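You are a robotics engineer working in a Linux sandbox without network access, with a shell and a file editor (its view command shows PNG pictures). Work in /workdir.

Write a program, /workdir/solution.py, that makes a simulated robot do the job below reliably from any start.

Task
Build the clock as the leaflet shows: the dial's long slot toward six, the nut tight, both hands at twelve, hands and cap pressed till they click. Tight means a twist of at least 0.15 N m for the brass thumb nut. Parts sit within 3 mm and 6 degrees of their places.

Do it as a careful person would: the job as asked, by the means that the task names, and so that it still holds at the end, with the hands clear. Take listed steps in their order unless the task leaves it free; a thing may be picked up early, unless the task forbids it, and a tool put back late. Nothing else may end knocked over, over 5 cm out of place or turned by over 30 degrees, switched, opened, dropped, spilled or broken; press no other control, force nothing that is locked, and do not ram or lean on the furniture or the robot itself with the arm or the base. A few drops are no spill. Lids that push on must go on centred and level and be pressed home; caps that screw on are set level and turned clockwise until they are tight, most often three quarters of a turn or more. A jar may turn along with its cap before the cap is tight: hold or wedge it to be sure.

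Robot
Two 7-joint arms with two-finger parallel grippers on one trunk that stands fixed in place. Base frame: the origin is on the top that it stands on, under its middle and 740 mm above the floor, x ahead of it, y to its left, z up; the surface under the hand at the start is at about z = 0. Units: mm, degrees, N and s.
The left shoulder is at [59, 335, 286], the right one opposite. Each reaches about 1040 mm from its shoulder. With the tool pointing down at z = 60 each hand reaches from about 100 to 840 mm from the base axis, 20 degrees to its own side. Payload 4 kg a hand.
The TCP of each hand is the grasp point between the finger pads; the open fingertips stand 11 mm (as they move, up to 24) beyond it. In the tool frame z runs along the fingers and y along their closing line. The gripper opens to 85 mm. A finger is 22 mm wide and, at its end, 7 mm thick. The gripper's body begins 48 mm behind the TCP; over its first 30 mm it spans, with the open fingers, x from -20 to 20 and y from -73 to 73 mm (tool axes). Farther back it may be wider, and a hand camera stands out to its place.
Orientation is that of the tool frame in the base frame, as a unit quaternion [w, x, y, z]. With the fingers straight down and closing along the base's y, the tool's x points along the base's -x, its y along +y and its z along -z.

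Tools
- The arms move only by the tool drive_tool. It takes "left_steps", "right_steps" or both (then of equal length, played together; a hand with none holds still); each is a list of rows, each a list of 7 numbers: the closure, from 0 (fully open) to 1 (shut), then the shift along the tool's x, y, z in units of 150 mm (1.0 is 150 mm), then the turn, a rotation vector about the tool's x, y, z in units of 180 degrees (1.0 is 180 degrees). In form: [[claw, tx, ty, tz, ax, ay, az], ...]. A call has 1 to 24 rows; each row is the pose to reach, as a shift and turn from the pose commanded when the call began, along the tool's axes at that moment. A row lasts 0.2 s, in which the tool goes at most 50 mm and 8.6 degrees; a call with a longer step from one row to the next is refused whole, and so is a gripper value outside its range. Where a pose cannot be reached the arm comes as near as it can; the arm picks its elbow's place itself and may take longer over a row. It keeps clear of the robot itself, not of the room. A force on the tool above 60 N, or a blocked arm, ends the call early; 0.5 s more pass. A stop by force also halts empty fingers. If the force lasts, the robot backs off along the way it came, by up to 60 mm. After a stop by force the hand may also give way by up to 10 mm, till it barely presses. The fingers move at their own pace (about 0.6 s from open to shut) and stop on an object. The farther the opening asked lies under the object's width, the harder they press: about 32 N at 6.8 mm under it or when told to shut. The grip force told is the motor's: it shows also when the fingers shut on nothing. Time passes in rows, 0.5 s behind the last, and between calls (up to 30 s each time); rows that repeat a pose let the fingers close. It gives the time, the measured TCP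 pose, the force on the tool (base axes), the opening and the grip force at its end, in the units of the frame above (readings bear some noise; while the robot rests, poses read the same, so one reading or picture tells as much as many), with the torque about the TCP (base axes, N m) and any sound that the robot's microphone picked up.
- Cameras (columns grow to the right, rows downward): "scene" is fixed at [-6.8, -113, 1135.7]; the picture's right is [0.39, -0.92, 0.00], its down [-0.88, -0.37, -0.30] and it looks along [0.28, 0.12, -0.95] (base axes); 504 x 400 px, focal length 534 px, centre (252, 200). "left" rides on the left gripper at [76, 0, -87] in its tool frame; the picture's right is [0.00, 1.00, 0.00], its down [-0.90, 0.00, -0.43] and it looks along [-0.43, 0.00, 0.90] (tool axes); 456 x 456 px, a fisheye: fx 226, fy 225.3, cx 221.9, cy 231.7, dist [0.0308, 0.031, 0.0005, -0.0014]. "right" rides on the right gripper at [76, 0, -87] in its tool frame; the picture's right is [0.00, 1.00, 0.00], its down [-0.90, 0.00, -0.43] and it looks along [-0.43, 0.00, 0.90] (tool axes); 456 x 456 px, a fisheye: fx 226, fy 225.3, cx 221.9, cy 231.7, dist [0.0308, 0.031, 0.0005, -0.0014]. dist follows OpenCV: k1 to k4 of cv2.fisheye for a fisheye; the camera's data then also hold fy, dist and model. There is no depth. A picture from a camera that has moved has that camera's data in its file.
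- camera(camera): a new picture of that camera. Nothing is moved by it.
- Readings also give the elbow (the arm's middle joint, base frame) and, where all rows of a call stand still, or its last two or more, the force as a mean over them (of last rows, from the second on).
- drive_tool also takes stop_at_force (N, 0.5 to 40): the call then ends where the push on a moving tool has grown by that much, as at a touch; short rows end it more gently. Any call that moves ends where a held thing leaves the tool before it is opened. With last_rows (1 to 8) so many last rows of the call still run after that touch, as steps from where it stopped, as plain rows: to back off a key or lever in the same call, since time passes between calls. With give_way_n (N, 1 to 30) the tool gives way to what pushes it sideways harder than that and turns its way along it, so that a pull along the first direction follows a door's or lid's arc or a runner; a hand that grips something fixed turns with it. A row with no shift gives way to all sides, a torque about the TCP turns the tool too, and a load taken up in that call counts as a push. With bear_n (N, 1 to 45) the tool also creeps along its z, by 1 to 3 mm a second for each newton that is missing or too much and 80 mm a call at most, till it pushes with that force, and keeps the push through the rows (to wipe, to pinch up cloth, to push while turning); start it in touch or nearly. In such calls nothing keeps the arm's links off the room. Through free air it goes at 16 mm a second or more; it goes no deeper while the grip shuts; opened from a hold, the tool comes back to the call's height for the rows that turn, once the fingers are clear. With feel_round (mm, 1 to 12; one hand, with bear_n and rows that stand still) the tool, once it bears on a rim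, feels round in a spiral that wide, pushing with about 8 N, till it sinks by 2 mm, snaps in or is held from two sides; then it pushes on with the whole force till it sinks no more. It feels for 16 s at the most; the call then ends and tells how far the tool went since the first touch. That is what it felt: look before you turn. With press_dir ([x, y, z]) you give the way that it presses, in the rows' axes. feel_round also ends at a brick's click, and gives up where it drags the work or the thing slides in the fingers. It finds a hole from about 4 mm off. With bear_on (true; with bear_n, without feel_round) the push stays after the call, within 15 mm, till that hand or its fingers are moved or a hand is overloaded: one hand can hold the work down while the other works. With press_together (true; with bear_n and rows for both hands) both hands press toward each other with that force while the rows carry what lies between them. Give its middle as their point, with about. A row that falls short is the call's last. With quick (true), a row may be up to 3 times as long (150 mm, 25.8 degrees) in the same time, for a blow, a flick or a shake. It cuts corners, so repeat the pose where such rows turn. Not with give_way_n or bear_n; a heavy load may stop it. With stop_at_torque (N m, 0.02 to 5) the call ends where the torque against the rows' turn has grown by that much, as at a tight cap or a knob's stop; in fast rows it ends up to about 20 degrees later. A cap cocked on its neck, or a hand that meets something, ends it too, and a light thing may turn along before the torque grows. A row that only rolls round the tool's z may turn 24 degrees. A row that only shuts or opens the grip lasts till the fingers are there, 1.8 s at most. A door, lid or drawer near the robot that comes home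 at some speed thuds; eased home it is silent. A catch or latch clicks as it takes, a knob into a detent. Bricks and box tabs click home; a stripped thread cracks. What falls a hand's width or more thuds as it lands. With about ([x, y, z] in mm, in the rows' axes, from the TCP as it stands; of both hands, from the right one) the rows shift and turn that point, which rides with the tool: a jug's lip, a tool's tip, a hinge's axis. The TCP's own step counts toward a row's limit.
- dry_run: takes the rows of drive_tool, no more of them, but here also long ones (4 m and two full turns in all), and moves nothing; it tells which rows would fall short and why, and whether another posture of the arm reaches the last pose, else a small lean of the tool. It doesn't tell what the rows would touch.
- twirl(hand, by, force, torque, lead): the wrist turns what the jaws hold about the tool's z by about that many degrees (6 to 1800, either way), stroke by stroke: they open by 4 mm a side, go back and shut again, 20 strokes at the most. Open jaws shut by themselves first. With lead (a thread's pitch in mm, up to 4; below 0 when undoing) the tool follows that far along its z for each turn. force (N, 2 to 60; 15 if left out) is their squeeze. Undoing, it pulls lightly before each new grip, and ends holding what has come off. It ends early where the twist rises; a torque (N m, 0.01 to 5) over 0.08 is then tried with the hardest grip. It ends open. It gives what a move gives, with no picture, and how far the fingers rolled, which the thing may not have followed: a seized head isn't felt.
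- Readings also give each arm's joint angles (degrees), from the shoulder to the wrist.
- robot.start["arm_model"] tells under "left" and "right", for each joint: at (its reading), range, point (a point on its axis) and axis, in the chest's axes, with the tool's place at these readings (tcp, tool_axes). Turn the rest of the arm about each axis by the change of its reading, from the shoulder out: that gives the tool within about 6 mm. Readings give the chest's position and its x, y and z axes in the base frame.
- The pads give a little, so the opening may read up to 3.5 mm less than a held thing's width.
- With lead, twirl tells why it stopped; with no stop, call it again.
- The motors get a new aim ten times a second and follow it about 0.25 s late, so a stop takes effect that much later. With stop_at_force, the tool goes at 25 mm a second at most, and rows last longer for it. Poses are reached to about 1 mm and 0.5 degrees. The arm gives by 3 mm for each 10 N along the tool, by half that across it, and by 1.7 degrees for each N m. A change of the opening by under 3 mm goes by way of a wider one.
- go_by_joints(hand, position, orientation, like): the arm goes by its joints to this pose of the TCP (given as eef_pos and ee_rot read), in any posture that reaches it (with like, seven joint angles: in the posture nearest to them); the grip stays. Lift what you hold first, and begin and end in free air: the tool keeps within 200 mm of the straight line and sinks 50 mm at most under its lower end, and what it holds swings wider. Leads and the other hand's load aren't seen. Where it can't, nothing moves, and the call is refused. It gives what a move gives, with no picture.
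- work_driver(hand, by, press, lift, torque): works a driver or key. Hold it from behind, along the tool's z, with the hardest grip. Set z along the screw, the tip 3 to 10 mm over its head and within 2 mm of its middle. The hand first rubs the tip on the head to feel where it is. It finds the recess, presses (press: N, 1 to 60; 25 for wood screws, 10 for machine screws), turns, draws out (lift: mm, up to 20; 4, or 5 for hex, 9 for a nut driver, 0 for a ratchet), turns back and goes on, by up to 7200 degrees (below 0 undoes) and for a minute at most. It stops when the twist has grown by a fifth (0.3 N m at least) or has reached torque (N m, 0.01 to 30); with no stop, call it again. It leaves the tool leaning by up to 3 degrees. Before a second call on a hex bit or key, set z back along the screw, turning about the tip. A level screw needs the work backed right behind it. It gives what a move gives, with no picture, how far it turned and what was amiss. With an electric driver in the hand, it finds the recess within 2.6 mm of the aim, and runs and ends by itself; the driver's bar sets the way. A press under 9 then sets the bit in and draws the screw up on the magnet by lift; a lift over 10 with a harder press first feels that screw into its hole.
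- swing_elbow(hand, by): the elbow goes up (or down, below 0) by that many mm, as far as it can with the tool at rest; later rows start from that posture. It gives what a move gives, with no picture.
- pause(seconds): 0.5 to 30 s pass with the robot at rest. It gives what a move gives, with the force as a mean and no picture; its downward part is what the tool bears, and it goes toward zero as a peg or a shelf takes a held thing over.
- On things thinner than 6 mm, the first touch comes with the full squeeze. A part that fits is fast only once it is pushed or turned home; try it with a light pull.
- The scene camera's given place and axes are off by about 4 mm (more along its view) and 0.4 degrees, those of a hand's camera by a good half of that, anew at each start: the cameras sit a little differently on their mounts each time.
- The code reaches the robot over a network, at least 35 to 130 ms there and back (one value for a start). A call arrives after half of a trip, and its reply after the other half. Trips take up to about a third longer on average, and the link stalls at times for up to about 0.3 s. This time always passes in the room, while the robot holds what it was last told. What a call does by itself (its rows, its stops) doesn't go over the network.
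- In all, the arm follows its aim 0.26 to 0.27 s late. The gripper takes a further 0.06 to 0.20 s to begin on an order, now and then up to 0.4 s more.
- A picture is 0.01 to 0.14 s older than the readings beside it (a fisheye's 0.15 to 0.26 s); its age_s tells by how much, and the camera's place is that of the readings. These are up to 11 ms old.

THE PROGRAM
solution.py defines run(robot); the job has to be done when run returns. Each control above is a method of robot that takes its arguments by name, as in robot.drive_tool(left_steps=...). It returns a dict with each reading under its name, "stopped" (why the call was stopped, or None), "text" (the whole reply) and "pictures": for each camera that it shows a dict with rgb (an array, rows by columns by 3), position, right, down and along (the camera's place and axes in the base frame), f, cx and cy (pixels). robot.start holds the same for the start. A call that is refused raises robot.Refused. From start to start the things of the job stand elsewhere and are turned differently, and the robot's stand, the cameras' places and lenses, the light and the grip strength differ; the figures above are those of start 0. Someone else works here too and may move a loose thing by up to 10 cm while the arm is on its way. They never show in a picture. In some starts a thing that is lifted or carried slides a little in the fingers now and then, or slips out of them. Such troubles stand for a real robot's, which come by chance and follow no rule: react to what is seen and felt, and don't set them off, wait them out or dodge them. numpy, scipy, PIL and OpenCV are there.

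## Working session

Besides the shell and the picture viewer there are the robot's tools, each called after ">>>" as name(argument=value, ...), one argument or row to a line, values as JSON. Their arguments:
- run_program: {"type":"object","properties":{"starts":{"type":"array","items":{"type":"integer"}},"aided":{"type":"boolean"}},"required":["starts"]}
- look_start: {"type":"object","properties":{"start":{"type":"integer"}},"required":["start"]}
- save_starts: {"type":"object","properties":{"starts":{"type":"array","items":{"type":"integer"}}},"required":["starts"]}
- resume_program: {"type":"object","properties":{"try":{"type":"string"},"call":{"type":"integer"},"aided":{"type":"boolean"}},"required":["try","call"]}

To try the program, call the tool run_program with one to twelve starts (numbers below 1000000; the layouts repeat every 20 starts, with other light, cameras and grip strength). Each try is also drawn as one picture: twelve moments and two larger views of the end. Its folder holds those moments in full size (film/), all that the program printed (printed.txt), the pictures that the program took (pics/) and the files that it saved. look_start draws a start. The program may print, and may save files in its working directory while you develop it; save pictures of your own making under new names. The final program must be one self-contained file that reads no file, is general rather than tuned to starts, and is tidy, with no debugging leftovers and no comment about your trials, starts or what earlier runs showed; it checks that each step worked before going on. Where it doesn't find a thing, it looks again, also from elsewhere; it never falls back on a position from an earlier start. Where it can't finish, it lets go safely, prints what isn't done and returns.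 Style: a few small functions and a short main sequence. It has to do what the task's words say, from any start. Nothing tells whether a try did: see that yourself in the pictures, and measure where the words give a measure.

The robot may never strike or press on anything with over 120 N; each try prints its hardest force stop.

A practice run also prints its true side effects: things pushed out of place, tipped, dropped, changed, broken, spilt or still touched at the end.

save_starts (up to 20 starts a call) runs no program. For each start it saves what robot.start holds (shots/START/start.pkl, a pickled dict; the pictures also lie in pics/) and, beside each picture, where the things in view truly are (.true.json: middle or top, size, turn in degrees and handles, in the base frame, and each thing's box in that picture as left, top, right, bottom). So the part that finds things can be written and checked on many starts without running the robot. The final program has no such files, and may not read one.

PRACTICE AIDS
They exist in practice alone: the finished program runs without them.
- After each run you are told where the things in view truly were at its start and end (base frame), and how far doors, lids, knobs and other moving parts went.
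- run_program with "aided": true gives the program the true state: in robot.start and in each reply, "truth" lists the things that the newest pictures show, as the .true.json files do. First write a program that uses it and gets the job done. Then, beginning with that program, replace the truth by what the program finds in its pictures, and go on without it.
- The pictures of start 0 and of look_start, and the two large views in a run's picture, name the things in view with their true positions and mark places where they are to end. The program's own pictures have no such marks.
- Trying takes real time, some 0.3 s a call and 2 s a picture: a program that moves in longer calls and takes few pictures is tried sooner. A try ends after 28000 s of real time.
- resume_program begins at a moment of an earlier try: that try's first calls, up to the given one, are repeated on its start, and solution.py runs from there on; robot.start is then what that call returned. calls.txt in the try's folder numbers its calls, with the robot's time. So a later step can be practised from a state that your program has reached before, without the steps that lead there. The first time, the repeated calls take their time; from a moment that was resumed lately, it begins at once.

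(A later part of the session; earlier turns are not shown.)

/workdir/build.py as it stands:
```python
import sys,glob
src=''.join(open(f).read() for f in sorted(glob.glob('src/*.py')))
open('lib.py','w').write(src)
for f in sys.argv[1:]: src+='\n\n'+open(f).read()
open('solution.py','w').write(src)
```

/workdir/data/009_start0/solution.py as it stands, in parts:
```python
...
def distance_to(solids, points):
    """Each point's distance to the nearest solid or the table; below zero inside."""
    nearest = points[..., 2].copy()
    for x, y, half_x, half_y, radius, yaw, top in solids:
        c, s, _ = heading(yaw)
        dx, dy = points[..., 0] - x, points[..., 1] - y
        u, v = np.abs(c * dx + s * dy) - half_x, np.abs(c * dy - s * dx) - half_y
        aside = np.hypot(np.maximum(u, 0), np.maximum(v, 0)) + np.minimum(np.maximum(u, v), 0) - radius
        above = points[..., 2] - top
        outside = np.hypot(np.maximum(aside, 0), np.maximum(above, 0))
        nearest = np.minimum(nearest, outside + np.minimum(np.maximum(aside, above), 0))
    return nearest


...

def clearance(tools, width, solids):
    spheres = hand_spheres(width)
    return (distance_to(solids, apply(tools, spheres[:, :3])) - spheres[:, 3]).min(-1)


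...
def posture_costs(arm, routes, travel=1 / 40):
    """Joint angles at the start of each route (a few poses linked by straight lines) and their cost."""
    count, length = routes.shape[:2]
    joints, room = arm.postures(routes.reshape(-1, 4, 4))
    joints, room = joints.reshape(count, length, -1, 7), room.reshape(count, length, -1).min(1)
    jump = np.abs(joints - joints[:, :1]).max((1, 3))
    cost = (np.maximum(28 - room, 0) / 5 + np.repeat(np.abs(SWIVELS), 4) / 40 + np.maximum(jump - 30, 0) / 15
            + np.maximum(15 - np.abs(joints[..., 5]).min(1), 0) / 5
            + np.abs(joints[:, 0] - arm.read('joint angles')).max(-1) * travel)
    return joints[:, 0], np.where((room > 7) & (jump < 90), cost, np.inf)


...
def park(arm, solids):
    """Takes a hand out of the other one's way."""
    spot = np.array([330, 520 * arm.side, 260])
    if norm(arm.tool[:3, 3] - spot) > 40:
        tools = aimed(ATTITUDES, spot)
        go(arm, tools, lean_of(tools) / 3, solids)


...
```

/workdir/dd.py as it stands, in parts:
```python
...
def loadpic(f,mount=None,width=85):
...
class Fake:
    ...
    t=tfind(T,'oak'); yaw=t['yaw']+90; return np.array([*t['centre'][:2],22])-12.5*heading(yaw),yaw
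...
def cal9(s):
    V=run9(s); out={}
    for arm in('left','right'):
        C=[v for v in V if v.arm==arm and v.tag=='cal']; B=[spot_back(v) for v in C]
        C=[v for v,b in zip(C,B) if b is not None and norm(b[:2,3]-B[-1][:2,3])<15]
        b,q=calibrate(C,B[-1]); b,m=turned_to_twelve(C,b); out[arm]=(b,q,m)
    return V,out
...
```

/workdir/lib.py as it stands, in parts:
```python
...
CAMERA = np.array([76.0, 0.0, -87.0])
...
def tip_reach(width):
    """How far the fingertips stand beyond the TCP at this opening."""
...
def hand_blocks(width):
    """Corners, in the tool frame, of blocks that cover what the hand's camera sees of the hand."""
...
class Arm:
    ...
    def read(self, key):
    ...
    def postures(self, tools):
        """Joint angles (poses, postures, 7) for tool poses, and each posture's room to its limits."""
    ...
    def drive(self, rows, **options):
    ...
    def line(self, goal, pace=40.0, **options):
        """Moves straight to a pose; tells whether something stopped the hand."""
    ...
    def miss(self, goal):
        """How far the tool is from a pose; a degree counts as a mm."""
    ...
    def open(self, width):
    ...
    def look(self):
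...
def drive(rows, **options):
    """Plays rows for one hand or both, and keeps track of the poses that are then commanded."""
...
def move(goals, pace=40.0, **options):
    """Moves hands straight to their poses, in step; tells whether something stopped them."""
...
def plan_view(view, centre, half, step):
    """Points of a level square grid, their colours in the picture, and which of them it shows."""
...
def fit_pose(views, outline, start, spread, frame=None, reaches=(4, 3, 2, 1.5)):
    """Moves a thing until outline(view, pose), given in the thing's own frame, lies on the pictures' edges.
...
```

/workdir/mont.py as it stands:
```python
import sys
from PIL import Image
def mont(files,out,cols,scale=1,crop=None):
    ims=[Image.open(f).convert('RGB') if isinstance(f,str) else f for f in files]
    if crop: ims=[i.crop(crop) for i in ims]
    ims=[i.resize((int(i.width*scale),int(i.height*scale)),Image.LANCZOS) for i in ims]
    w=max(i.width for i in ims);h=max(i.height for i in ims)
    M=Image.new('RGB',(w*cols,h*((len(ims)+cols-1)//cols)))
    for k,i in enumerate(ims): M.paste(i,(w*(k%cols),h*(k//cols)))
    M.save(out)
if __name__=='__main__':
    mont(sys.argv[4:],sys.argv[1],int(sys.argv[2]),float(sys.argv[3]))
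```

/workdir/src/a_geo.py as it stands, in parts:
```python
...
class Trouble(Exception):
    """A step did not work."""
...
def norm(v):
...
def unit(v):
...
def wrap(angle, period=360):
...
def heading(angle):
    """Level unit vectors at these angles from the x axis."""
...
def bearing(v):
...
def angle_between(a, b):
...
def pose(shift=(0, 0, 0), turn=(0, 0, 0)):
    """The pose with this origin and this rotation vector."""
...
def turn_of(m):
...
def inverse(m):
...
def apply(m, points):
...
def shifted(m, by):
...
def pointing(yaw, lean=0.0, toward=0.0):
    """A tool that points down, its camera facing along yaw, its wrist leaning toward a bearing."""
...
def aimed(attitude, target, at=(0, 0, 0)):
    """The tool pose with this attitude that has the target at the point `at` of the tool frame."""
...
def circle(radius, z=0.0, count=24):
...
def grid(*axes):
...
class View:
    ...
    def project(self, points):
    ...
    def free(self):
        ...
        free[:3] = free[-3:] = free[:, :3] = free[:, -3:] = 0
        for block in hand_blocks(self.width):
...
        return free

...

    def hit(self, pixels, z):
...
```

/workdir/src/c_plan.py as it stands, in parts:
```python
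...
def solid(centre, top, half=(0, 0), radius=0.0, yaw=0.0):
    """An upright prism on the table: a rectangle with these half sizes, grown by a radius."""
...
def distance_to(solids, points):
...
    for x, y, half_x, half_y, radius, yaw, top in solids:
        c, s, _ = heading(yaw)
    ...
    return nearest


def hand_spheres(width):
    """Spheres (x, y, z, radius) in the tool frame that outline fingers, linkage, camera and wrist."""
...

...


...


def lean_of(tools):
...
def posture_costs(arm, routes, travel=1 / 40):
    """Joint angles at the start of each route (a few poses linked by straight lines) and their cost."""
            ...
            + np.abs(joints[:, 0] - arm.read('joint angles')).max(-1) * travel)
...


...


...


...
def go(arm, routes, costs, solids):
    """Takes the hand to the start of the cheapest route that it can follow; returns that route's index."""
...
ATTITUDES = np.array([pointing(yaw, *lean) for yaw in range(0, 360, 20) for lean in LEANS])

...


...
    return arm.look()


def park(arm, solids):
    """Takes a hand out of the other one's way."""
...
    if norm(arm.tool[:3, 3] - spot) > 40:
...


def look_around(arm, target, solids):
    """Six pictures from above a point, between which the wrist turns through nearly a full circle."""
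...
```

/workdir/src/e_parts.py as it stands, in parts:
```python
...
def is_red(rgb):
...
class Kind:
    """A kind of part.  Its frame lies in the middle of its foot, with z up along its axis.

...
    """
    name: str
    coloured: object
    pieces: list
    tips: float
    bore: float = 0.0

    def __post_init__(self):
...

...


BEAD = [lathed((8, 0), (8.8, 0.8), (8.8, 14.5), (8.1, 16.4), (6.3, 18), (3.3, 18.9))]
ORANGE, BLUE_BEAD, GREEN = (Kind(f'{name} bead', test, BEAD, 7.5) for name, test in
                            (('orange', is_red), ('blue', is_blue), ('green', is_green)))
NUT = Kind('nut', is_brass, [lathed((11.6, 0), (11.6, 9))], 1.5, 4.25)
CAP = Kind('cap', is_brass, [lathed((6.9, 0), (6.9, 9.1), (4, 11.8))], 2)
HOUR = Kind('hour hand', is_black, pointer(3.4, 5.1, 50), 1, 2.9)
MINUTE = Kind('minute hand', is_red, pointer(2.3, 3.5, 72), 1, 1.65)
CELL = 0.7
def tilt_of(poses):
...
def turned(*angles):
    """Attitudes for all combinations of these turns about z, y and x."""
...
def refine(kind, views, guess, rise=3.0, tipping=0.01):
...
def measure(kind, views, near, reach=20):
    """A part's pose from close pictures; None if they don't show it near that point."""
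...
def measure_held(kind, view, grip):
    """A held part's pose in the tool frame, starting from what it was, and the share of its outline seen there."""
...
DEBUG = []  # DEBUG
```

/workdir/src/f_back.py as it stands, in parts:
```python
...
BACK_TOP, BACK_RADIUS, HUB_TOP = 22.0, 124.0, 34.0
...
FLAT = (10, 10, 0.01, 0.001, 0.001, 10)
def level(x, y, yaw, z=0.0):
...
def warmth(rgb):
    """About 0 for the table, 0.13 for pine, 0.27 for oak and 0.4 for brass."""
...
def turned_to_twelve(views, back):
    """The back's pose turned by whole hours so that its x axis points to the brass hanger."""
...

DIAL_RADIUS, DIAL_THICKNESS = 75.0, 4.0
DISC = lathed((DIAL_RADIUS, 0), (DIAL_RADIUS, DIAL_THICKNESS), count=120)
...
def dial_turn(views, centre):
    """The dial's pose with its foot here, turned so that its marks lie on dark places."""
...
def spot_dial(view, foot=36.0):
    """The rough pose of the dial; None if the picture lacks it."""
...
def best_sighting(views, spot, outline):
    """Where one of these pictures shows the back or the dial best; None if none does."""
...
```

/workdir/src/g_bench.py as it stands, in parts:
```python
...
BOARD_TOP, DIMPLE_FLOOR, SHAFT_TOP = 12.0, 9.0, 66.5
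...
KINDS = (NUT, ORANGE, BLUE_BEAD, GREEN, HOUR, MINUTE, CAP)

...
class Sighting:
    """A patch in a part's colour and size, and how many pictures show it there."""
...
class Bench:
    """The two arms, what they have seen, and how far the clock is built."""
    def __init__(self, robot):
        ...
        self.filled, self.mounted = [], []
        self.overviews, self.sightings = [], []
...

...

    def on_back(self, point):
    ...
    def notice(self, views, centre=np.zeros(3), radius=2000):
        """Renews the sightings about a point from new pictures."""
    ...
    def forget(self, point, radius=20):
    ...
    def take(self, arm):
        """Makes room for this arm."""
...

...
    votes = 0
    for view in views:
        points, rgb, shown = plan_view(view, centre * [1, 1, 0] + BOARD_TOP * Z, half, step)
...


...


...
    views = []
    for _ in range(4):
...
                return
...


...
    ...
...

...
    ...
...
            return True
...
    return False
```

```bash
cd /workdir; python3 - <<'E'
s=open('src/c_plan.py').read()
s=s.replace('''    """Each point's distance to the nearest solid or the table; below zero inside."""
    nearest = points[..., 2].copy()
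''','''    """Each point's distance to the nearest solid; below zero inside."""
    nearest = np.full(points.shape[:-1], np.inf)
''')
s=s.replace('''def clearance(tools, width, solids):
    spheres = hand_spheres(width)
    return (distance_to(solids, apply(tools, spheres[:, :3])) - spheres[:, 3]).min(-1)
''','''def clearance(tools, width, solids, floor=25.0):
    """How far the hand stays from the solids that rise over a floor; below zero where it meets that floor."""
    spheres = hand_spheres(width).astype(np.float32)
    centres = apply(tools.astype(np.float32), spheres[:, :3])
    room = (distance_to([s for s in solids if s[-1] > floor + 0.5], centres) - spheres[:, 3]).min(-1)
    return np.where((centres[..., 2] - spheres[:, 3]).min(-1) > floor + 0.3, room, -1)


def crowding(tools, width, solids, floor):
    """The cost of the lack of room about these poses."""
    room = clearance(tools, width, solids, floor)
    return np.where(room > 0.3, np.maximum(10 - room, 0) / 2, np.inf)
''')
s=s.replace('''    return joints[:, 0], np.where((room > 7) & (jump < 90), cost, np.inf)
''','''    own_side = (arm.side * routes[..., 1, 3]).min(1, keepdims=True) > -360
    return joints[:, 0], np.where((room > 7) & (jump < 90) & own_side, cost, np.inf)


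def from_above(tools, height=45):
    """Routes that come straight down to these poses."""
    return np.stack([shifted(tools, height * Z), tools], -3)


def effort(arm, routes):
    return posture_costs(arm, routes.reshape(-1, *routes.shape[-3:]), 0)[1].min(1).reshape(routes.shape[:-3])
''')
i=s.index('def look_at'); j=s.index('def park')
s=s[:i]+'''CLOSE = grid([60, 15], [-65, 65], [60, 100])
WIDE = grid([50], [-60, 0, 60], [150, 200])


def look_at(arm, target, solids, places=CLOSE, others=()):
    """A picture with the target at one of these places of the tool frame, from another side than the others."""
    tools = np.concatenate([aimed(ATTITUDES, target, at) for at in places])
    sights = apply(tools, CAMERA[None])[:, 0] - target
    costs = lean_of(tools) / 5 + norm(sights) / 15
    for view in others:
        costs += np.maximum(50 - angle_between(sights, view.origin - target), 0) / 3
    go(arm, tools, np.where(clearance(tools, arm.width, solids) > 10, costs, np.inf), solids)
    return arm.look()


'''+s[j:]
s=s.replace("spot = np.array([330, 520 * arm.side, 260])","spot = np.array([300, 600 * arm.side, 270])")
open('src/c_plan.py','w').write(s)
s=open('src/a_geo.py').read()
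s=s.replace('''        for block in hand_blocks(self.width):
            cv2.fillConvexPoly(free, cv2.convexHull(self.project(apply(self.tool, block)).round().astype(np.int32)), 0)
        return free
''','''        for block in hand_blocks(self.width):
            self.blank(free, apply(self.tool, block))
        return free

    def blank(self, mask, points):
        """Clears the part of a mask that a convex body takes up."""
        cv2.fillConvexPoly(mask, cv2.convexHull(self.project(points).round().astype(np.int32)), 0)
''')
open('src/a_geo.py','w').write(s)
s=open('src/g_bench.py').read()
i=s.index('def boards_near')
s=s[:i]+'''def boards(views, centre, half, step):
    """Solids for the cells about a point in which most pictures show wood."""
    votes = 0
    for view in views:
        points, rgb, shown = plan_view(view, centre * [1, 1, 0] + BOARD_TOP * Z, half, step)
        votes = votes + shown * np.where((warmth(rgb) > 0.08) & ~is_red(rgb), 2, -3)
    return [solid(point, BOARD_TOP, (step / 2, step / 2)) for point in points[votes > 0]]


def survey(bench):
    """Pictures of the whole table, from somewhat other places each time."""
    bench.overviews = []
    for arm, places in zip(bench.arms, ([(170, 470), (380, 330), (130, 130), (380, 30)],
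                                        [(130, -560), (350, -570), (380, -300), (170, -150)])):
        bench.take(arm).open(LOOKING_WIDTH)
        for place in places + bench.chance.uniform(-30, 30, (4, 2)):
            bench.overviews.append(look_at(arm, np.append(place, 0), bench.solids(), [(50, 0, 220)]))


def find_back(bench, arm):
    """Finds the back anew, with its twelve, after it was seen not to be where it was."""
    views = []
    for _ in range(4):
        target = bench.back[:3, 3] + bench.chance.uniform(-40, 40, 3) * [1, 1, 0]
        views = views[-1:] + [look_at(arm, target, bench.solids(), WIDE + 30 * Z, views[-1:])]
        rough = best_sighting(views[-1:], spot_back, bench.back_outline)
        if rough is not None:
            bench.back, lead = turned_to_twelve(views, rough)
            bench.back, share = fit_pose(views, bench.back_outline, bench.back, FLAT)
            if len(views) == 2 and share > 0.6 and lead > 0.1:
                return
    raise Trouble('the back is not to be seen')


def see_back(bench, views):
    """Corrects the back's pose from close pictures; tells whether it is about where it was."""
    at, share = fit_pose(views, bench.back_outline, bench.back, FLAT, reaches=(6, 4, 2, 1.5))
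    print('   back', at[:2, 3], bearing(at[:3, 0]).round(1), round(share, 2))  # DEBUG
    if share > 0.6:
        bench.back = at
    return share > 0.6


def get_bearings(bench):
    """Finds the back and the dial, corrects both cameras on the back, and notes where the small parts lie."""
    survey(bench)
    bench.back = best_sighting(bench.overviews, spot_back, bench.back_outline)
    bench.stand = best_sighting(bench.overviews, spot_dial, dial_outline)
    if bench.back is None or bench.stand is None:
        raise Trouble('the back or the dial is not to be seen')
    for arm in bench.arms[::-1]:
        persist(bench, calibrate, arm)
    bench.notice(bench.overviews)


def calibrate(bench, arm):
    """Corrects a camera's mount from pictures of the back."""
    views = look_around(bench.take(arm), bench.back[:3, 3] + BACK_TOP * Z, bench.solids())
    rough = best_sighting(views[-2:], spot_back, bench.back_outline)
    if rough is not None:
        arm.mount[:] = 0
        at, share = fit_pose(views, bench.back_outline, rough, (*FLAT, 3, 3, 3, 0.25, 0.25, 0.1), reaches=(8, 6, 4, 2, 1.5))
        bench.back, lead = turned_to_twelve(views, at)
        print('   cal', arm.name, arm.mount.round(2).tolist(), bench.back[:2, 3], bearing(bench.back[:3, 0]).round(1), round(share, 2), round(lead, 2))  # DEBUG
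        if share > 0.85 and lead > 0.1:
            return
        arm.mount[:] = 0
    find_back(bench, arm)
    raise Trouble('the back was not seen well')
'''
s=s.replace("KINDS = (NUT","LOOKING_WIDTH = 30\nKINDS = (NUT")
s=s.replace('''        self.overviews, self.sightings = [], []
''','''        self.overviews, self.sightings = [], []
        self.chance = np.random.default_rng(0)
        self.setbacks = 0

    def back_outline(self, view, at):
        return back_outline(view, at, self.filled)
''')
open('src/g_bench.py','w').write(s)
s=open('src/f_back.py').read()
i=s.index('def calibrate'); j=s.index('DIAL_RADIUS, DIAL_THICKNESS')
s=s[:i]+s[j:]
open('src/f_back.py','w').write(s)
s=open('src/e_parts.py').read()
s=s.replace('''    pieces: list
    bore: float = 0.0
''','''    pieces: list
    tips: float
    bore: float = 0.0
''').replace('''with z up along its axis."""
    name''','''with z up along its axis.

    `tips` is the height over its foot at which the fingertips end when they hold it.
    """
    name''')
s=s.replace("test, BEAD)","test, BEAD, 7.5)").replace("9))], 4.25","9))], 1.5, 4.25").replace("(4, 11.8))])","(4, 11.8))], 2)").replace("50), 2.9","50), 1, 2.9").replace("72), 1.65","72), 1, 1.65")
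open('src/e_parts.py','w').write(s)
s=open('dd.py').read()
s=s.replace("def cal9(s):","def calibrate(views,back): return fit_pose(views, back_outline, back, (*FLAT, 3, 3, 3, 0.25, 0.25, 0.1), reaches=(8, 6, 4, 2, 1.5))\ndef cal9(s):")
open('dd.py','w').write(s)
E
cat > src/h_handle.py <<'E'


# ---------------------------------------------------------------- picking and setting down

SPINS = turned(np.arange(0, 360, 15), [0], [0])
SLACK = 11


@dataclass
class Part:
    """A loose part as measured, the height of what it rests on, and the solids about it."""
    kind: Kind
    pose: np.ndarray
    floor: float
    solids: list


def settled(bench, kind, views, at):
    """A measured pose made to agree with what the part rests on, and that thing's height."""
    lowest = apply(at, kind.points)[:, 2].min()
    floor = bench.floor(at[:3, 3]) or BOARD_TOP * (lowest > 5.5)
    foot = DIMPLE_FLOOR if kind.pieces is BEAD and floor == BOARD_TOP else floor
    if tilt_of(at) < 1 and abs(lowest - foot) < 6:
        return refine(kind, views, shifted(at, (foot - at[2, 3]) * Z), rise=0.01)[0], floor
    if tilt_of(at) > 1 and not kind.has_blade:
        at = aimed(turned([bearing(at[:3, 2])], [tilt_of(at)], [0])[0], apply(at, kind.middle), kind.middle)
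    return shifted(at, np.clip(floor - lowest, -2, 3) * Z), floor


def inspect(bench, kind, point):
    """Measures the part of this kind that lies about here; None if there is none."""
    arm = bench.take(min(bench.arms, key=lambda arm: abs(norm(point - arm.shoulder) - 520) + 200 * (arm.side * point[1] < -150)
                         - 100 * (arm.side * arm.tool[1, 3] < 500)))
    if abs(arm.width - LOOKING_WIDTH) > 8:
        arm.open(LOOKING_WIDTH)
    views = [look_at(arm, point, bench.solids(point))]
    views.append(look_at(arm, point, bench.solids(point), others=views))
    at = measure(kind, views, point)
    print('   saw', kind.name, arm.name, point.round(), None if at is None else (at[:3, 3].round(1), tilt_of(at).round()), [tuple(map(float, d)) for d in DEBUG[-4:] if len(d) == 3 and np.isscalar(d[0])]); DEBUG.clear()  # DEBUG
    bench.notice(views, point, 140)
    if at is None:
        bench.sightings = [s for s in bench.sightings if s.kind is not kind or norm(s.point - point) > 12]
        return None
    at, floor = settled(bench, kind, views, at)
    middle = apply(at, kind.middle)
    bench.forget(middle)
    wood = [cell for cell in boards(views, middle, 48, 4) if norm(cell[:2] - middle[:2]) > kind.radius + 2]
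    return Part(kind, at, floor, bench.solids(middle) + wood)


def find_part(bench, kind):
    """Looks closely at the likeliest places of a part, and over the whole table again if it is at none."""
    for _ in range(3):
        for _ in range(4):
            best = max((s for s in bench.sightings if s.kind is kind), key=lambda s: s.likeness, default=None)
            if best is None or best.likeness < 0.38:
                break
            bench.sightings.remove(best)
            part = inspect(bench, kind, best.point)
            if part:
                return part
        survey(bench)
        bench.notice(bench.overviews)
    raise Trouble(f'no {kind.name} is to be found')


def grasp(spin, lean, height, slide, width):
    """A tool pose in a part's frame: the edge of the fingertips crosses the part's axis at this height."""
    return aimed(pointing(spin, lean, spin), height * Z, (-slide, 0, tip_reach(width)))


def working_grasps(kind):
    """Grasps with which a part can be fitted: tool poses in its frame, their widths and their costs."""
    for spin, lean in itertools.product(range(0, 360, 15), [0] if kind is NUT else [0, 12, -12, 24, -24]):
        over_blade = kind.has_blade and abs(wrap(spin, 180)) > 20
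        height = kind.tips + 1.3 * over_blade + 5 * np.sin(np.radians(abs(lean)))
        cost = abs(lean) / 4 + 3 * over_blade + kind.has_blade * abs(spin - 180) / 45
        yield grasp(spin, lean, height, 6 * np.sign(lean), 2 * kind.radius), 2 * kind.radius, cost


def righting_grasps(kind):
    """Grasps that serve to stand a part up."""
    for spin, lean, share, slide in itertools.product(range(0, 360, 15), (0, 15, -15, 25, -25, 35, -35, 45, -45, 55, -55),
                                                      (0.2, 0.35, 0.5), (-6, -3, 0, 3, 6)):
        if not kind.has_blade or abs(wrap(spin, 180)) < 20:
            yield grasp(spin, lean, share * kind.height, slide, 2 * kind.radius), 2 * kind.radius, 6 * share + abs(slide) / 4
    for spin, side in itertools.product(range(0, 360, 15) if kind.has_blade else [], (90, -90)):
        by_the_faces = aimed(pose(turn=spin * Z) @ pose(turn=side * X), kind.middle, (0, 0, tip_reach(kind.height) - 2))
        yield by_the_faces, kind.height, 5


def pick(bench, part, grasps, seats, seat_costs, seat_floor):
    """Picks a part up so that it can be brought to one of the seats.

    Returns the arm and the part's pose in the tool frame, or None where no grasp serves.
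    """
    grasps, widths, costs = map(np.array, zip(*grasps))
    tools, opening = part.pose @ grasps, widths.max() + SLACK
    costs = costs + lean_of(tools) / 15 + 2 * np.abs(tools[:, 2, 1]) / 0.2 + bench.chance.random(len(costs)) * 2 * bench.setbacks
    for width in set(widths):
        costs[widths == width] += crowding(tools[widths == width], width + SLACK, part.solids, part.floor)
    order = [i for i in np.argsort(costs)[:150] if np.isfinite(costs[i])]
    if not order:
        return None
    tools, widths, drops = tools[order], widths[order], seats @ grasps[order, None]
    drop_costs = seat_costs + crowding(drops, opening, bench.solids(), seat_floor)
    totals = {arm: costs[order] + (drop_costs + effort(arm, from_above(drops))).min(1) for arm in bench.arms}
    arm = min(totals, key=lambda arm: (totals[arm] + effort(arm, from_above(tools))).min() + (arm.side * arm.tool[1, 3] > 500))
    if not np.isfinite(totals[arm] + effort(arm, from_above(tools))).any():
        return None
    i = go(bench.take(arm), from_above(tools), totals[arm], part.solids)
    print('   pick', arm.name, 'lean', lean_of(tools[i]).round(), 'yaw', bearing(-tools[i, :3, 0]).round(), 'cost', totals[arm][i].round(1))  # DEBUG
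    arm.open(widths[i] + SLACK)
    arm.line(shifted(tools[i], 22 * Z), 15, stop_at_force=5)
    if arm.line(tools[i], 2, stop_at_force=4) and arm.miss(tools[i]) > 2:
        raise Trouble(f'the fingers met something beside the {part.kind.name}')
    arm.open(0)
    grip = inverse(arm.tool) @ part.pose
    grip[1, 3] -= apply(grip, part.kind.middle)[1]
    arm.line(shifted(arm.aim, 45 * Z), 10)
    if abs(arm.width - widths[i]) > 3.5:
        raise Trouble(f'the {part.kind.name} is not in the fingers')
    return arm, grip


def let_go(arm, rise=45):
    arm.open(arm.width + 9)
    arm.line(shifted(arm.aim, rise * Z), 10)


def resting_places(bench, kind, at):
    """Poses on the bare table, in both arms' reach, from which a part falls upright; and their costs."""
    spots = grid(np.arange(130, 480, 25), np.arange(-250, 251, 25), [0])
    spots = spots[np.all([np.abs(norm((spots - arm.shoulder)[:, :2]) - 490) < 200 for arm in bench.arms], 0)]
    solids = bench.solids() + boards(bench.overviews, np.array([300, 0, 0]), 340, 12)
    room = distance_to(solids, spots)
    spots = spots[np.argsort(norm(spots - at[:3, 3]) / 20 - np.minimum(room, 50 + kind.span))[:2]]
    axis, tilt = unit(np.cross(at[:3, 2], Z)), tilt_of(at)
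    seats, costs = [], []
    for left, drop, spot in itertools.product((0, 40, 65), (1.5, 4), spots):
        if left == 0 or (left < tilt - 30 and (kind.pieces is not BEAD or tilt > 120)):
            attitude = pose(turn=(tilt - left) * axis) @ aimed(at, np.zeros(3))
            poses = aimed(SPINS @ attitude, spot, kind.middle)
            poses = shifted(poses, (drop - apply(poses[0], kind.points)[:, 2].min()) * Z)
            seats.append(poses)
            costs.append(left / 6 + drop / 2 + np.maximum(20 - distance_to(solids, apply(poses, kind.points)).min(1), 0))
    return np.concatenate(seats), np.concatenate(costs)


def set_down(bench, arm, kind, grip, seats, costs):
    """Puts a held part down at one of these poses, and notes it there."""
    tools = seats @ inverse(grip)
    costs = costs + lean_of(tools) / 15 + crowding(tools, arm.width + 9, bench.solids(), -0.7)
    i = go(arm, from_above(tools), costs, bench.solids())
    print('   down', arm.name, seats[i, :3, 3], 'tilt', tilt_of(seats[i]).round(), 'lean', lean_of(tools[i]).round())  # DEBUG
    arm.line(shifted(tools[i], 10 * Z), 15, stop_at_force=5)
    arm.line(tools[i], 1, stop_at_force=3)
    arm.open(arm.width + 14)
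    arm.line(shifted(arm.aim @ pose(-20 * Z), 35 * Z), 8)
    bench.sightings.append(Sighting(kind, apply(seats[i], kind.centre), [], 2))
    bench.sightings[-1].likeness = 1


def fetch(bench, kind, seats, seat_floor):
    """Gets a part into a hand that can bring it to one of these poses on the back.

    A part that lies badly is first stood up on the bare table.
    """
    for _ in range(4):
        part = find_part(bench, kind)
        held = tilt_of(part.pose) < 20 and pick(bench, part, working_grasps(kind), bench.back @ seats, 0, seat_floor)
        if held:
            return held
        places = resting_places(bench, kind, part.pose)
        held = pick(bench, part, righting_grasps(kind), *places, 0)
        if not held:
            raise Trouble(f'the {kind.name} cannot be grasped where it lies')
        set_down(bench, held[0], kind, held[1], *places)
    raise Trouble(f'the {kind.name} will not stand')


def line_up(bench, arm, kind, grip, seats, seat_floor, hover):
    """Holds a part over its seat and measures both in one picture; returns the tool pose that seats it."""
    for _ in range(3):
        tools = bench.back @ seats @ inverse(grip)
        off_centre = norm((apply(tools, CAMERA[None])[:, 0] - bench.back[:3, 3])[:, :2])
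        costs = off_centre / 40 + crowding(tools, arm.width + 9, bench.solids(), seat_floor - 1.5)
        i = go(arm, from_above(tools, hover), costs, bench.solids())
        if arm.width < 2 * kind.radius - 3.5:
            raise Trouble(f'the {kind.name} slipped out of the fingers')
        view = arm.look()
        if see_back(bench, [view]):
            seen, share = measure_held(kind, view, grip)
            print('   held', kind.name, seen[:3, 3] - grip[:3, 3], turn_of(seen @ inverse(grip)), round(share, 2))  # DEBUG
            grip = seen if share > 0.45 else grip
            return bench.back @ seats[i] @ inverse(grip)
        find_back(bench, arm)
    raise Trouble('the back is not to be seen')
E
cat > src/i_steps.py <<'E'


# ---------------------------------------------------------------- the dial

CRADLE_WIDTH, CRADLE_DEPTH = 66, 7
THREAD_TOP, SLEEVE_TOP = 47.0, 54.5
AROUND = np.vstack([np.zeros(3), circle(1, 0, 6), circle(2, 0, 12)])


def cradle(centre, side, lean, gap=0.0):
    """The pose of an open hand whose slanting finger edges bear the dial's rim from one side."""
    touch = centre + heading(side) * (np.sqrt(DIAL_RADIUS ** 2 - CRADLE_WIDTH ** 2 / 4) + gap)
    return aimed(pointing(side, lean, side), touch, (11, 0, tip_reach(CRADLE_WIDTH) - CRADLE_DEPTH))


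def hang(lean):
    """How far the cradling fingers reach under the dial."""
    return CRADLE_DEPTH * np.cos(np.radians(lean)) + 22 * np.sin(np.radians(lean))


def choose_cradle(bench, dial):
    """For each arm, the side from which it bears the dial and its lean."""
    options = list(itertools.product(range(60, 165, 5), (15, 22, 30)))
    solids = [s for s in bench.solids() if norm(s[:2] - dial[:2]) > 10]
    costs = []
    for arm in bench.arms:
        stops = (dial + 60 * Z, dial, bench.back[:3, 3] + 90 * Z, bench.back[:3, 3] + 40 * Z)
        routes = np.array([[cradle(stop, side + 90 - 90 * arm.side, lean, 5) for stop in stops] for side, lean in options])
        costs.append(effort(arm, routes) + crowding(routes[:, 1], CRADLE_WIDTH, solids, BOARD_TOP)
                     + np.array(options)[:, 1] / 5 + bench.chance.random(len(options)) * bench.setbacks)
    total = costs[0][:, None] + costs[1] + np.where(np.equal.outer(*[np.array(options)[:, 0]] * 2), 0, np.inf)
    if not np.isfinite(total.min()):
        raise Trouble('the hands have no room beside the dial')
    left, right = np.unravel_index(total.argmin(), total.shape)
    return {bench.arms[0]: options[left], bench.arms[1]: (options[right][0] + 180, options[right][1])}


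def see_dial(bench, arm, centre):
    """The pose of the dial that lies about here, from two pictures; None if it doesn't."""
    views = [look_at(arm, centre, bench.solids(), CLOSE + 45 * Z)]
    views.append(look_at(arm, centre, bench.solids(), CLOSE + 45 * Z, views))
    rough = best_sighting(views, lambda view: spot_dial(view, centre[2]), dial_outline)
    if rough is None:
        return None, views
    at, share = fit_pose(views, dial_outline, dial_turn(views, rough[:3, 3]), (10, 10, 5, 0.001, 0.001, 10))
    print('   dial', at[:3, 3], bearing(at[:3, 0]).round(1), round(share, 2))  # DEBUG
    return at if share > 0.6 else None, views


def lift_dial(bench):
    """Takes the dial between both hands; returns the function that gives their poses for a place of the dial."""
    dial, views = see_dial(bench, bench.take(bench.arms[1]), bench.stand[:3, 3])
    if dial is None:
        get_bearings(bench)
        raise Trouble('the dial is not where it was')
    bench.stand = level(*dial[:2, 3], 0, bench.stand[2, 3])
    centre = bench.stand[:3, 3]
    bench.notice(views, centre, 160)
    sides = choose_cradle(bench, centre)
    print('   cradle', list(sides.values()))  # DEBUG

    def poses(at, gap):
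        return {arm: cradle(at, *sides[arm], gap) for arm in sides}

    for arm in bench.arms[::-1]:
        arm.open(CRADLE_WIDTH)
        stops = ((centre + 70 * Z, 35), (centre, 0), (bench.back[:3, 3] + 90 * Z, 0), (bench.back[:3, 3] + 40 * Z, 0))
        go(arm, [[poses(*stop)[arm] for stop in stops]], 0, bench.solids())
    move(poses(centre + 20 * Z, 8), 15)
    if move(poses(centre, 8), 2, stop_at_force=4):
        raise Trouble('the fingers met something beside the dial')
    for gap in np.arange(1.5, -8, -0.7):
        move(poses(centre, gap), 4)
        if sum(arm.read('contact_force') @ heading(sides[arm][0]) for arm in sides) > 11:
            return (lambda at, more=0: poses(at, gap + more)), max(hang(lean) for _, lean in sides.values()), dial
    raise Trouble('the dial is not between the hands')


def lower(poses, target, start, step, force=2.0):
    """Lowers a held part with a hole from the height `start` to a target, trying a little to each side
    where it meets the shaft's end; returns where it came down, or None.  poses(point) gives the hands' poses."""
    for offset in AROUND * step:
        move(poses((target + offset) * [1, 1, 0] + start * Z), 3)
        goals = poses(target + offset)
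        move(goals, 0.4, stop_at_force=force)
        short = np.mean([arm.tool[2, 3] - goals[arm][2, 3] for arm in goals])
        print('   lower', offset[:2], round(short, 1), *[(a.tool[:2, 3] - goals[a][:2, 3], a.read('contact_force')) for a in goals])  # DEBUG
        if short < 1:
            return target + offset
        move({arm: shifted(arm.aim, 2.5 * Z) for arm in goals}, 3)
    return None


def fit_dial(bench):
    poses, below, dial = lift_dial(bench)
    move(poses(dial[:3, 3] * [1, 1, 0] + 50 * Z), 4)
    move(poses(dial[:3, 3] * [1, 1, 0] + 90 * Z), 10)
    for _ in range(3):
        above = bench.back[:3, 3] + (SHAFT_TOP + 8) * Z
        move(poses(above + 15 * Z), 15)
        move(poses(above), 10)
        views = [arm.look() for arm in bench.arms]
        held, share = fit_pose(views, dial_outline, aimed(dial, above), (5, 5, 1, 1, 1, 5))
        print('   held dial', held[:3, 3] - above, turn_of(held), round(share, 2))  # DEBUG
        for view in views:
            view.blank(view.free, apply(held, DISC * 1.02))
        if see_back(bench, views):
            break
    offset = (above - held[:3, 3]) * [1, 1, 0]
    seat = lower(lambda at: poses(at + offset), bench.back[:3, 3] + (THREAD_TOP - 3) * Z, THREAD_TOP + 2, 1.2, 3)
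    seat = (seat + offset) * [1, 1, 0] + max(HUB_TOP, BACK_TOP + below + 1) * Z
    move(poses(seat), 1, stop_at_force=4)
    move(poses(seat, 2.5), 1)
    for arm in bench.arms:
        arm.claw = 0.0
    drive({arm: [[0] * 7] for arm in bench.arms})
    move(poses(seat + 3 * Z, 12), 3)
    move(poses(seat + 80 * Z, 35), 20)
    bench.dial_is_on = True


def dial_error(bench, arm):
    """By how much the dial on the shaft has to turn to have its long slot toward six."""
    dial, views = see_dial(bench, arm, bench.back[:3, 3] + HUB_TOP * Z)
    if not see_back(bench, views):
        find_back(bench, arm)
    if dial is None or norm(dial[:3, 3] - bench.back[:3, 3] - HUB_TOP * Z) > 4:
        raise Trouble('the dial is not on the shaft')
    return wrap(bearing(bench.back[:3, 0]) - bearing(dial[:3, 0]))


def spin_dial(bench, arm, by):
    """Turns the dial on the shaft with two fingertips."""
    arm.open(CRADLE_WIDTH)
    face = bench.back[:3, 3] + (HUB_TOP + DIAL_THICKNESS) * Z
    tools = aimed(SPINS @ pointing(0), face, (0, 0, tip_reach(CRADLE_WIDTH)))
    routes = np.stack([shifted(tools, 40 * Z), tools @ pose(turn=-by / 2 * Z), tools @ pose(turn=-by * Z)], 1)
    tool = tools[go(arm, routes, 0, bench.solids())]
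    arm.line(shifted(tool, 4 * Z), 10, stop_at_force=5)
    arm.line(shifted(tool, -4 * Z), 0.5, stop_at_force=3)
    print('   spin', round(by, 1), arm.tool[2, 3] - tool[2, 3], arm.read('contact_force'))  # DEBUG
    arm.line(arm.aim @ pose(turn=-by * Z))
    print('   spun', arm.read('contact_force'), arm.read('ft_torque'))  # DEBUG
    arm.line(shifted(arm.aim, 40 * Z), 10)


def set_dial(bench):
    arm = bench.take(clock_arm(bench))
    for _ in range(8):
        error = dial_error(bench, arm)
        if abs(error) < 1.2:
            return
        spin_dial(bench, arm, np.clip(error, -80, 80))
    raise Trouble('the dial does not turn to its place')


def clock_arm(bench):
    """The arm that works best over the shaft."""
    tools = from_above(aimed(SPINS @ pointing(0), bench.back[:3, 3] + 60 * Z))
    return min(bench.arms, key=lambda arm: np.median(effort(arm, tools)) + (arm.side * arm.tool[1, 3] > 500))


def persist(bench, step, *arguments, tries=5):
    """Does a step, beginning it anew after trouble."""
    for bench.setbacks in range(tries):
        try:
            return step(bench, *arguments)
        except Trouble as trouble:
            print(f'{step.__name__}: {trouble}')
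            last = trouble
            raise  # DEBUG
    raise last
E
cat > t/m1.py <<'E'
def run(robot):
    B=Bench(robot)
    get_bearings(B)
    fit_dial(B)
    set_dial(B)
    arm=clock_arm(B)
    for by in (60,-60):
        spin_dial(B,arm,by); print(dial_error(B,arm))
    set_dial(B)
E
sed -i 's/^    for arm in bench.arms\[::-1\]:\n        persist/XX/' src/g_bench.py
python3 - <<'E'
s=open('/workdir/src/g_bench.py').read()
s=s.replace("        persist(bench, calibrate, arm)\n","""        if not any(calibrate(bench, arm) for _ in range(3)):
            raise Trouble('the back is not seen well')
""").replace('''    """Corrects a camera's mount from pictures of the back."""''','''    """Corrects a camera's mount from pictures of the back; tells whether that worked."""''').replace('''            return
        arm.mount[:] = 0
    find_back(bench, arm)
    raise Trouble('the back was not seen well')''','''            return True
        arm.mount[:] = 0
    find_back(bench, arm)
    return False''')
open('/workdir/src/g_bench.py','w').write(s)
E
python3 build.py t/h.py t/m1.py && python3 -c "import solution"
```

```text
(no output)
```

>>> run_program(
  starts=[0,15],
  aided=true,
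)

```text
start 0: the program crashed; ended at 67 s after 42 calls; force stops 0; side effects: none; picture: runs/026_start0/film.png
truly, at the start (base frame, mm): oak clock back middle [266.0, -74.0, 33.0], turned -98.0 degrees; orange glass bead middle [374.0, 392.0, 10.0], turned -69.0 degrees; green glass bead middle [417.0, 334.0, 10.0], turned 152.0 degrees; green glass bead middle [120.0, 146.0, 10.0], turned 112.0 degrees; blue glass bead middle [445.0, 139.0, 19.0], turned -90.0 degrees; green glass bead middle [209.0, 229.0, 10.0], turned 162.0 degrees; green glass bead middle [486.0, 57.0, 10.0], turned 160.0 degrees; blue glass bead middle [387.0, 271.0, 19.0], turned -90.0 degrees; green glass bead middle [208.0, 138.0, 10.0], turned 48.0 degrees; green glass bead middle [307.0, 329.0, 10.0], turned -13.0 degrees; blue glass bead middle [193.0, 288.0, 10.0], turned 42.0 degrees; green glass bead middle [247.0, 332.0, 10.0], turned 88.0 degrees; green glass bead middle [288.0, 391.0, 10.0], turned 4.0 degrees; sand dollar dial middle [413.0, -395.0, 38.0], turned -90.0 degrees; brass thumb nut middle [429.0, -253.0, 17.0], turned 113.0 degrees; short hour hand middle [363.0, -539.0, 3.0], turned 39.0 degrees
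truly, at the end (base frame, mm): oak clock back middle [358.0, -100.0, 33.0], turned -98.0 degrees; orange glass bead middle [374.0, 392.0, 10.0], turned -69.0 degrees; green glass bead middle [417.0, 334.0, 10.0], turned 152.0 degrees; green glass bead middle [120.0, 146.0, 10.0], turned 112.0 degrees; blue glass bead middle [445.0, 139.0, 19.0], turned -90.0 degrees; green glass bead middle [209.0, 229.0, 10.0], turned 162.0 degrees; green glass bead middle [486.0, 57.0, 10.0], turned 160.0 degrees; blue glass bead middle [387.0, 271.0, 19.0], turned -90.0 degrees; green glass bead middle [208.0, 138.0, 10.0], turned 48.0 degrees; green glass bead middle [307.0, 329.0, 10.0], turned -13.0 degrees; blue glass bead middle [193.0, 288.0, 10.0], turned 42.0 degrees; green glass bead middle [247.0, 332.0, 10.0], turned 88.0 degrees; green glass bead middle [288.0, 391.0, 10.0], turned 4.0 degrees; sand dollar dial middle [413.0, -395.0, 38.0], turned -90.0 degrees; brass thumb nut middle [429.0, -253.0, 17.0], turned 113.0 degrees; short hour hand middle [363.0, -539.0, 3.0], turned 39.0 degrees
   cal right [1.25, 2.51, 2.64, -0.03, -0.12, -0.01] [345.2 -98.8] -37.7 0.49 0.0
Traceback (most recent call last):
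  File "solution.py", line 1498, in run
    get_bearings(B)
    ~~~~~~~~~~~~^^^
  File "solution.py", line 1091, in get_bearings
    if not any(calibrate(bench, arm) for _ in range(3)):
           ~~~^^^^^^^^^^^^^^^^^^^^^^^^^^^^^^^^^^^^^^^^^
  File "solution.py", line 1091, in <genexpr>
    if not any(calibrate(bench, arm) for _ in range(3)):
               ~~~~~~~~~^^^^^^^^^^^^
  File "solution.py", line 1108, in calibrate
    find_back(bench, arm)
    ~~~~~~~~~^^^^^^^^^^^^
  File "solution.py", line 1071, in find_back
    raise Trouble('the back is not to be seen')
<run_path>.Trouble: the back is not to be seen

start 15: the program crashed; ended at 82 s after 56 calls; force stops 0; side effects: none; picture: runs/026_start15/film.png
truly, at the start (base frame, mm): oak clock back middle [364.0, -230.0, 33.0], turned -90.0 degrees; orange glass bead middle [513.0, -40.0, 9.0], turned 64.0 degrees; green glass bead middle [445.0, 227.0, 10.0], turned -81.0 degrees; green glass bead middle [254.0, -74.0, 10.0], turned -102.0 degrees; blue glass bead middle [190.0, 54.0, 10.0], turned -18.0 degrees; green glass bead middle [303.0, 236.0, 10.0], turned 166.0 degrees; green glass bead middle [412.0, -72.0, 10.0], turned 140.0 degrees; blue glass bead middle [463.0, -73.0, 10.0], turned 72.0 degrees; green glass bead middle [52.0, 93.0, 10.0], turned 59.0 degrees; green glass bead middle [490.0, 20.0, 10.0], turned -148.0 degrees; blue glass bead middle [212.0, 197.0, 10.0], turned -13.0 degrees; green glass bead middle [352.0, 165.0, 10.0], turned -31.0 degrees; green glass bead middle [139.0, -259.0, 10.0], turned 82.0 degrees; sand dollar dial middle [413.0, -545.0, 38.0], turned -90.0 degrees; brass thumb nut middle [400.0, -389.0, 12.0], turned -172.0 degrees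; short hour hand middle [293.0, -656.0, 10.0], turned -178.0 degrees
truly, at the end (base frame, mm): oak clock back middle [364.0, -230.0, 33.0], turned -90.0 degrees; orange glass bead middle [513.0, -40.0, 9.0], turned 64.0 degrees; green glass bead middle [445.0, 227.0, 10.0], turned -81.0 degrees; green glass bead middle [254.0, -74.0, 10.0], turned -102.0 degrees; blue glass bead middle [190.0, 54.0, 10.0], turned -18.0 degrees; green glass bead middle [303.0, 236.0, 10.0], turned 166.0 degrees; green glass bead middle [412.0, -72.0, 10.0], turned 140.0 degrees; blue glass bead middle [463.0, -73.0, 10.0], turned 72.0 degrees; green glass bead middle [52.0, 93.0, 10.0], turned 59.0 degrees; green glass bead middle [490.0, 20.0, 10.0], turned -148.0 degrees; blue glass bead middle [212.0, 197.0, 10.0], turned -13.0 degrees; green glass bead middle [352.0, 165.0, 10.0], turned -31.0 degrees; green glass bead middle [139.0, -259.0, 10.0], turned 82.0 degrees; sand dollar dial middle [413.0, -545.0, 38.0], turned -90.0 degrees; brass thumb nut middle [400.0, -389.0, 12.0], turned -172.0 degrees; short hour hand middle [293.0, -656.0, 10.0], turned -178.0 degrees
   cal right [2.63, -1.68, -0.95, -0.22, 0.14, 0.0] [ 350.1 -230.8] 0.1 0.94 0.62
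   cal left [-1.82, 0.75, 3.97, -0.5, 0.1, 0.01] [ 351.1 -230.1] -0.3 0.92 0.45
   dial [ 412.5 -545.5   35.2] 0.5 0.76
Traceback (most recent call last):
  File "solution.py", line 1499, in run
    fit_dial(B)
    ~~~~~~~~^^^
  File "solution.py", line 1402, in fit_dial
    poses, below, dial = lift_dial(bench)
                         ~~~~~~~~~^^^^^^^
  File "solution.py", line 1366, in lift_dial
    sides = choose_cradle(bench, centre)
  File "solution.py", line 1340, in choose_cradle
    raise Trouble('the hands have no room beside the dial')
<run_path>.Trouble: the hands have no room beside the dial
```

```bash
cd /workdir; wc -l src/*.py; grep -c "^def " solution.py; grep "^def \|^class " solution.py | sort | uniq -d; ls runs/026_start0/pics/*.png | wc -l; python3 mont.py v/a.png 5 0.7 $(ls runs/026_start0/pics/*.png | tail -10)
```

```text
  165 src/a_geo.py
  158 src/b_arm.py
  171 src/c_plan.py
  108 src/d_see.py
  196 src/e_parts.py
  124 src/f_back.py
  187 src/g_bench.py
  198 src/h_handle.py
  172 src/i_steps.py
 1479 total
111
21
```

View /workdir/v/a.png

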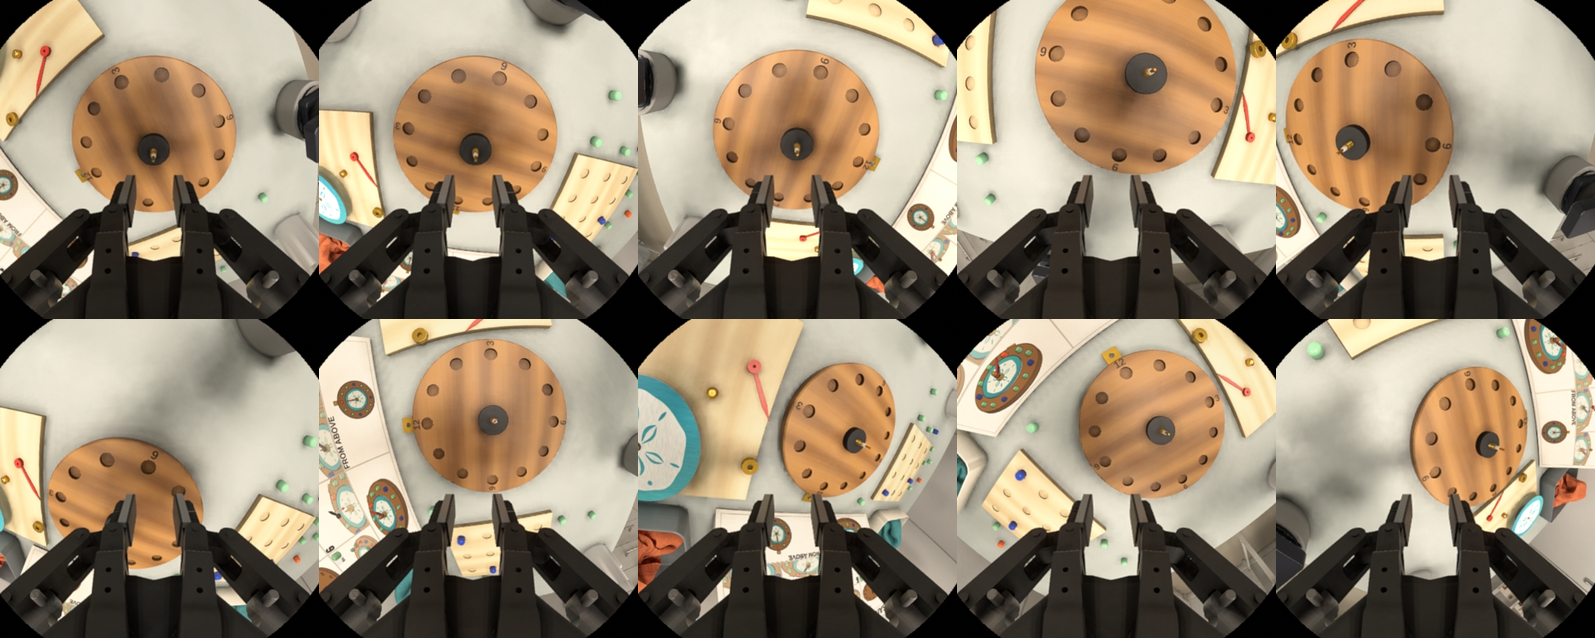

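```bash
cd /workdir; cat > t/d1.py <<'E'
import sys; sys.path.insert(0,'.')
from dd import *
import lib
fs=sorted(glob.glob('runs/026_start0/pics/*.png'))[-4:]; V=[loadpic(f,width=30) for f in fs]
for i,v in enumerate(V):
    r=best_sighting([v],spot_back,back_outline); print(lib.DEBUG[-1])
    if r is None: continue
    vs=V[max(i-1,0):i+1]; b,lead=turned_to_twelve(vs,r); print(lead,bearing(b[:3,0]),fit_pose(vs,back_outline,b,FLAT)[1],fit_pose(vs,back_outline,b,(10,10,10,1,1,10))[1])
f=Fake(15); B=Bench(f); B.back=level(351,-230,0); B.stand=level(412.5,-545.5,0,36); dial=B.stand[:3,3]
solids=[s for s in B.solids() if norm(s[:2]-dial[:2])>10]
for arm in B.arms:
  for lean in (15,22,30,38):
    stops=(dial+60*Z,dial,B.back[:3,3]+90*Z,B.back[:3,3]+40*Z)
    routes=np.array([[cradle(stop,side+90-90*arm.side,lean,5) for stop in stops] for side in range(60,165,10)])
    j,room=arm.postures(routes.reshape(-1,4,4)); print(arm.name,lean,room.reshape(len(routes),4,-1).min(1).max(1).round(),clearance(routes[:,1],66,solids,12).round(), routes[5,1,1,3].round())
E
python3 t/d1.py
```

```text
[([346.0, -103.0, 1.0], -8, 0.99)]
0.75 -7.9080740422834515 0.9539007092198581 0.9893238434163701
[([342.0, -102.0, -0.0], -8, 0.87)]
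0.6568627450980392 -7.745659361782454 0.5770609318996416 0.6198198198198198
[([349.0, -100.0, 2.0], -8, 0.98)]
0.7125 -7.876711675991121 0.48 0.5672727272727273
[([345.0, -95.0, 1.0], -8, 0.84)]
0.23333333333333334 -7.746410818397594 0.4523809523809524 0.45787545787545786
left 15 [-13. -13. -12. -12. -12. -12. -12. -12. -12. -12. -13.] [ -5.   4.  17.  32.  48.  67.  86.  87.  90.  97. 108.] -465.0
left 22 [-13. -12. -12. -12. -12. -12. -12. -12. -12. -12. -13.] [-10.   0.  14.  30.  48.  68.  81.  81.  84.  93. 105.] -464.0
left 30 [-12. -12. -12.  -4.  10.  14.  12.   4. -12. -12. -12.] [-15.  -3.  10.  28.  48.  68.  74.  73.  73.  67.  78.] -464.0
left 38 [-12. -12.   1.  20.  29.  32.  30.  24.  11. -12. -12.] [-18. -10.   6.  26.  48.  55.  61.  66.  40.  31.  47.] -463.0
right 15 [-8.  2. 12. 22. 32. 42. 40. 34. 32. 26. 24.] [ 86.  67.  48.  32.  17.   4.  -5.  -5. -12. -16. -17.] -626.0
right 22 [-13.   0.  13.  25.  37.  37.  33.  29.  24.  22.  19.] [ 89.  68.  48.  30.  14.   0. -10. -10. -15. -23. -38.] -627.0
right 30 [-15.   1.  16.  30.  34.  29.  24.  19.  17.  13.  14.] [ 92.  70.  48.  28.  10.  -3. -15. -15. -33. -58. -70.] -627.0
right 38 [-13.   4.  20.  32.  25.  19.  14.  10.   6.   4.   5.] [ 95.  71.  48.  26.   6. -10. -18. -27. -61. -89. -96.] -628.0
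```

```bash
cd /workdir; cat > ed.py <<'E'
import glob
def rep(a,b,f=None,count=1):
    hits=[g for g in ([f] if f else sorted(glob.glob('src/*.py'))) if a in open(g).read()]
    assert len(hits)==1,(len(hits),a[:70])
    s=open(hits[0]).read(); assert count!=1 or s.count(a)==1,(s.count(a),a[:70]); open(hits[0],'w').write(s.replace(a,b))
def fun(name,new):
    """replace a top-level def/class"""
    import re
    for g in sorted(glob.glob('src/*.py')):
        s=open(g).read(); m=re.search(r'^(@dataclass[^\n]*\n)?(def|class) '+name+r'\b.*?(?=^\n\n\S|\Z)',s,re.S|re.M)
        if m: open(g,'w').write(s[:m.start()]+(new.strip('\n')+'\n' if new else '')+s[m.end()+(0 if new else 2):]); return
    raise KeyError(name)
E
python3 - <<'E'
from ed import *
rep('''    own_side = (arm.side * routes[..., 1, 3]).min(1, keepdims=True) > -360
    return joints[:, 0], np.where((room > 7) & (jump < 90) & own_side, cost, np.inf)''','''    return joints[:, 0], np.where((room > 7) & (jump < 90), cost, np.inf)''')
rep('''    arm = min(totals, key''','''    for arm in totals:
        totals[arm][arm.side * tools[:, 1, 3] < -360] = np.inf
    arm = min(totals, key''')
rep("(15, 22, 30)))","(15, 22, 30, 37)))")
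fun('find_back','''
def find_back(bench, arm):
    """Finds the back anew, with its twelve, when it is no longer where it was."""
    for _ in range(5):
        target = bench.back[:3, 3] + bench.chance.uniform(-40, 40, 3) * [1, 1, 0]
        view = look_at(arm, target, bench.solids(), [(*bench.chance.uniform((40, -40), (80, 40)), 200)])
        rough = best_sighting([view], spot_back, bench.back_outline)
        if rough is not None:
            bench.back, lead = turned_to_twelve([view], rough)
            if lead > 0.15:
                return
    raise Trouble('the back is not to be seen')
''')
rep("WIDE = grid([50], [-60, 0, 60], [150, 200])\n","")
E
python3 build.py t/h.py t/m1.py && python3 -c "import solution"
```

```text
(no output)
```

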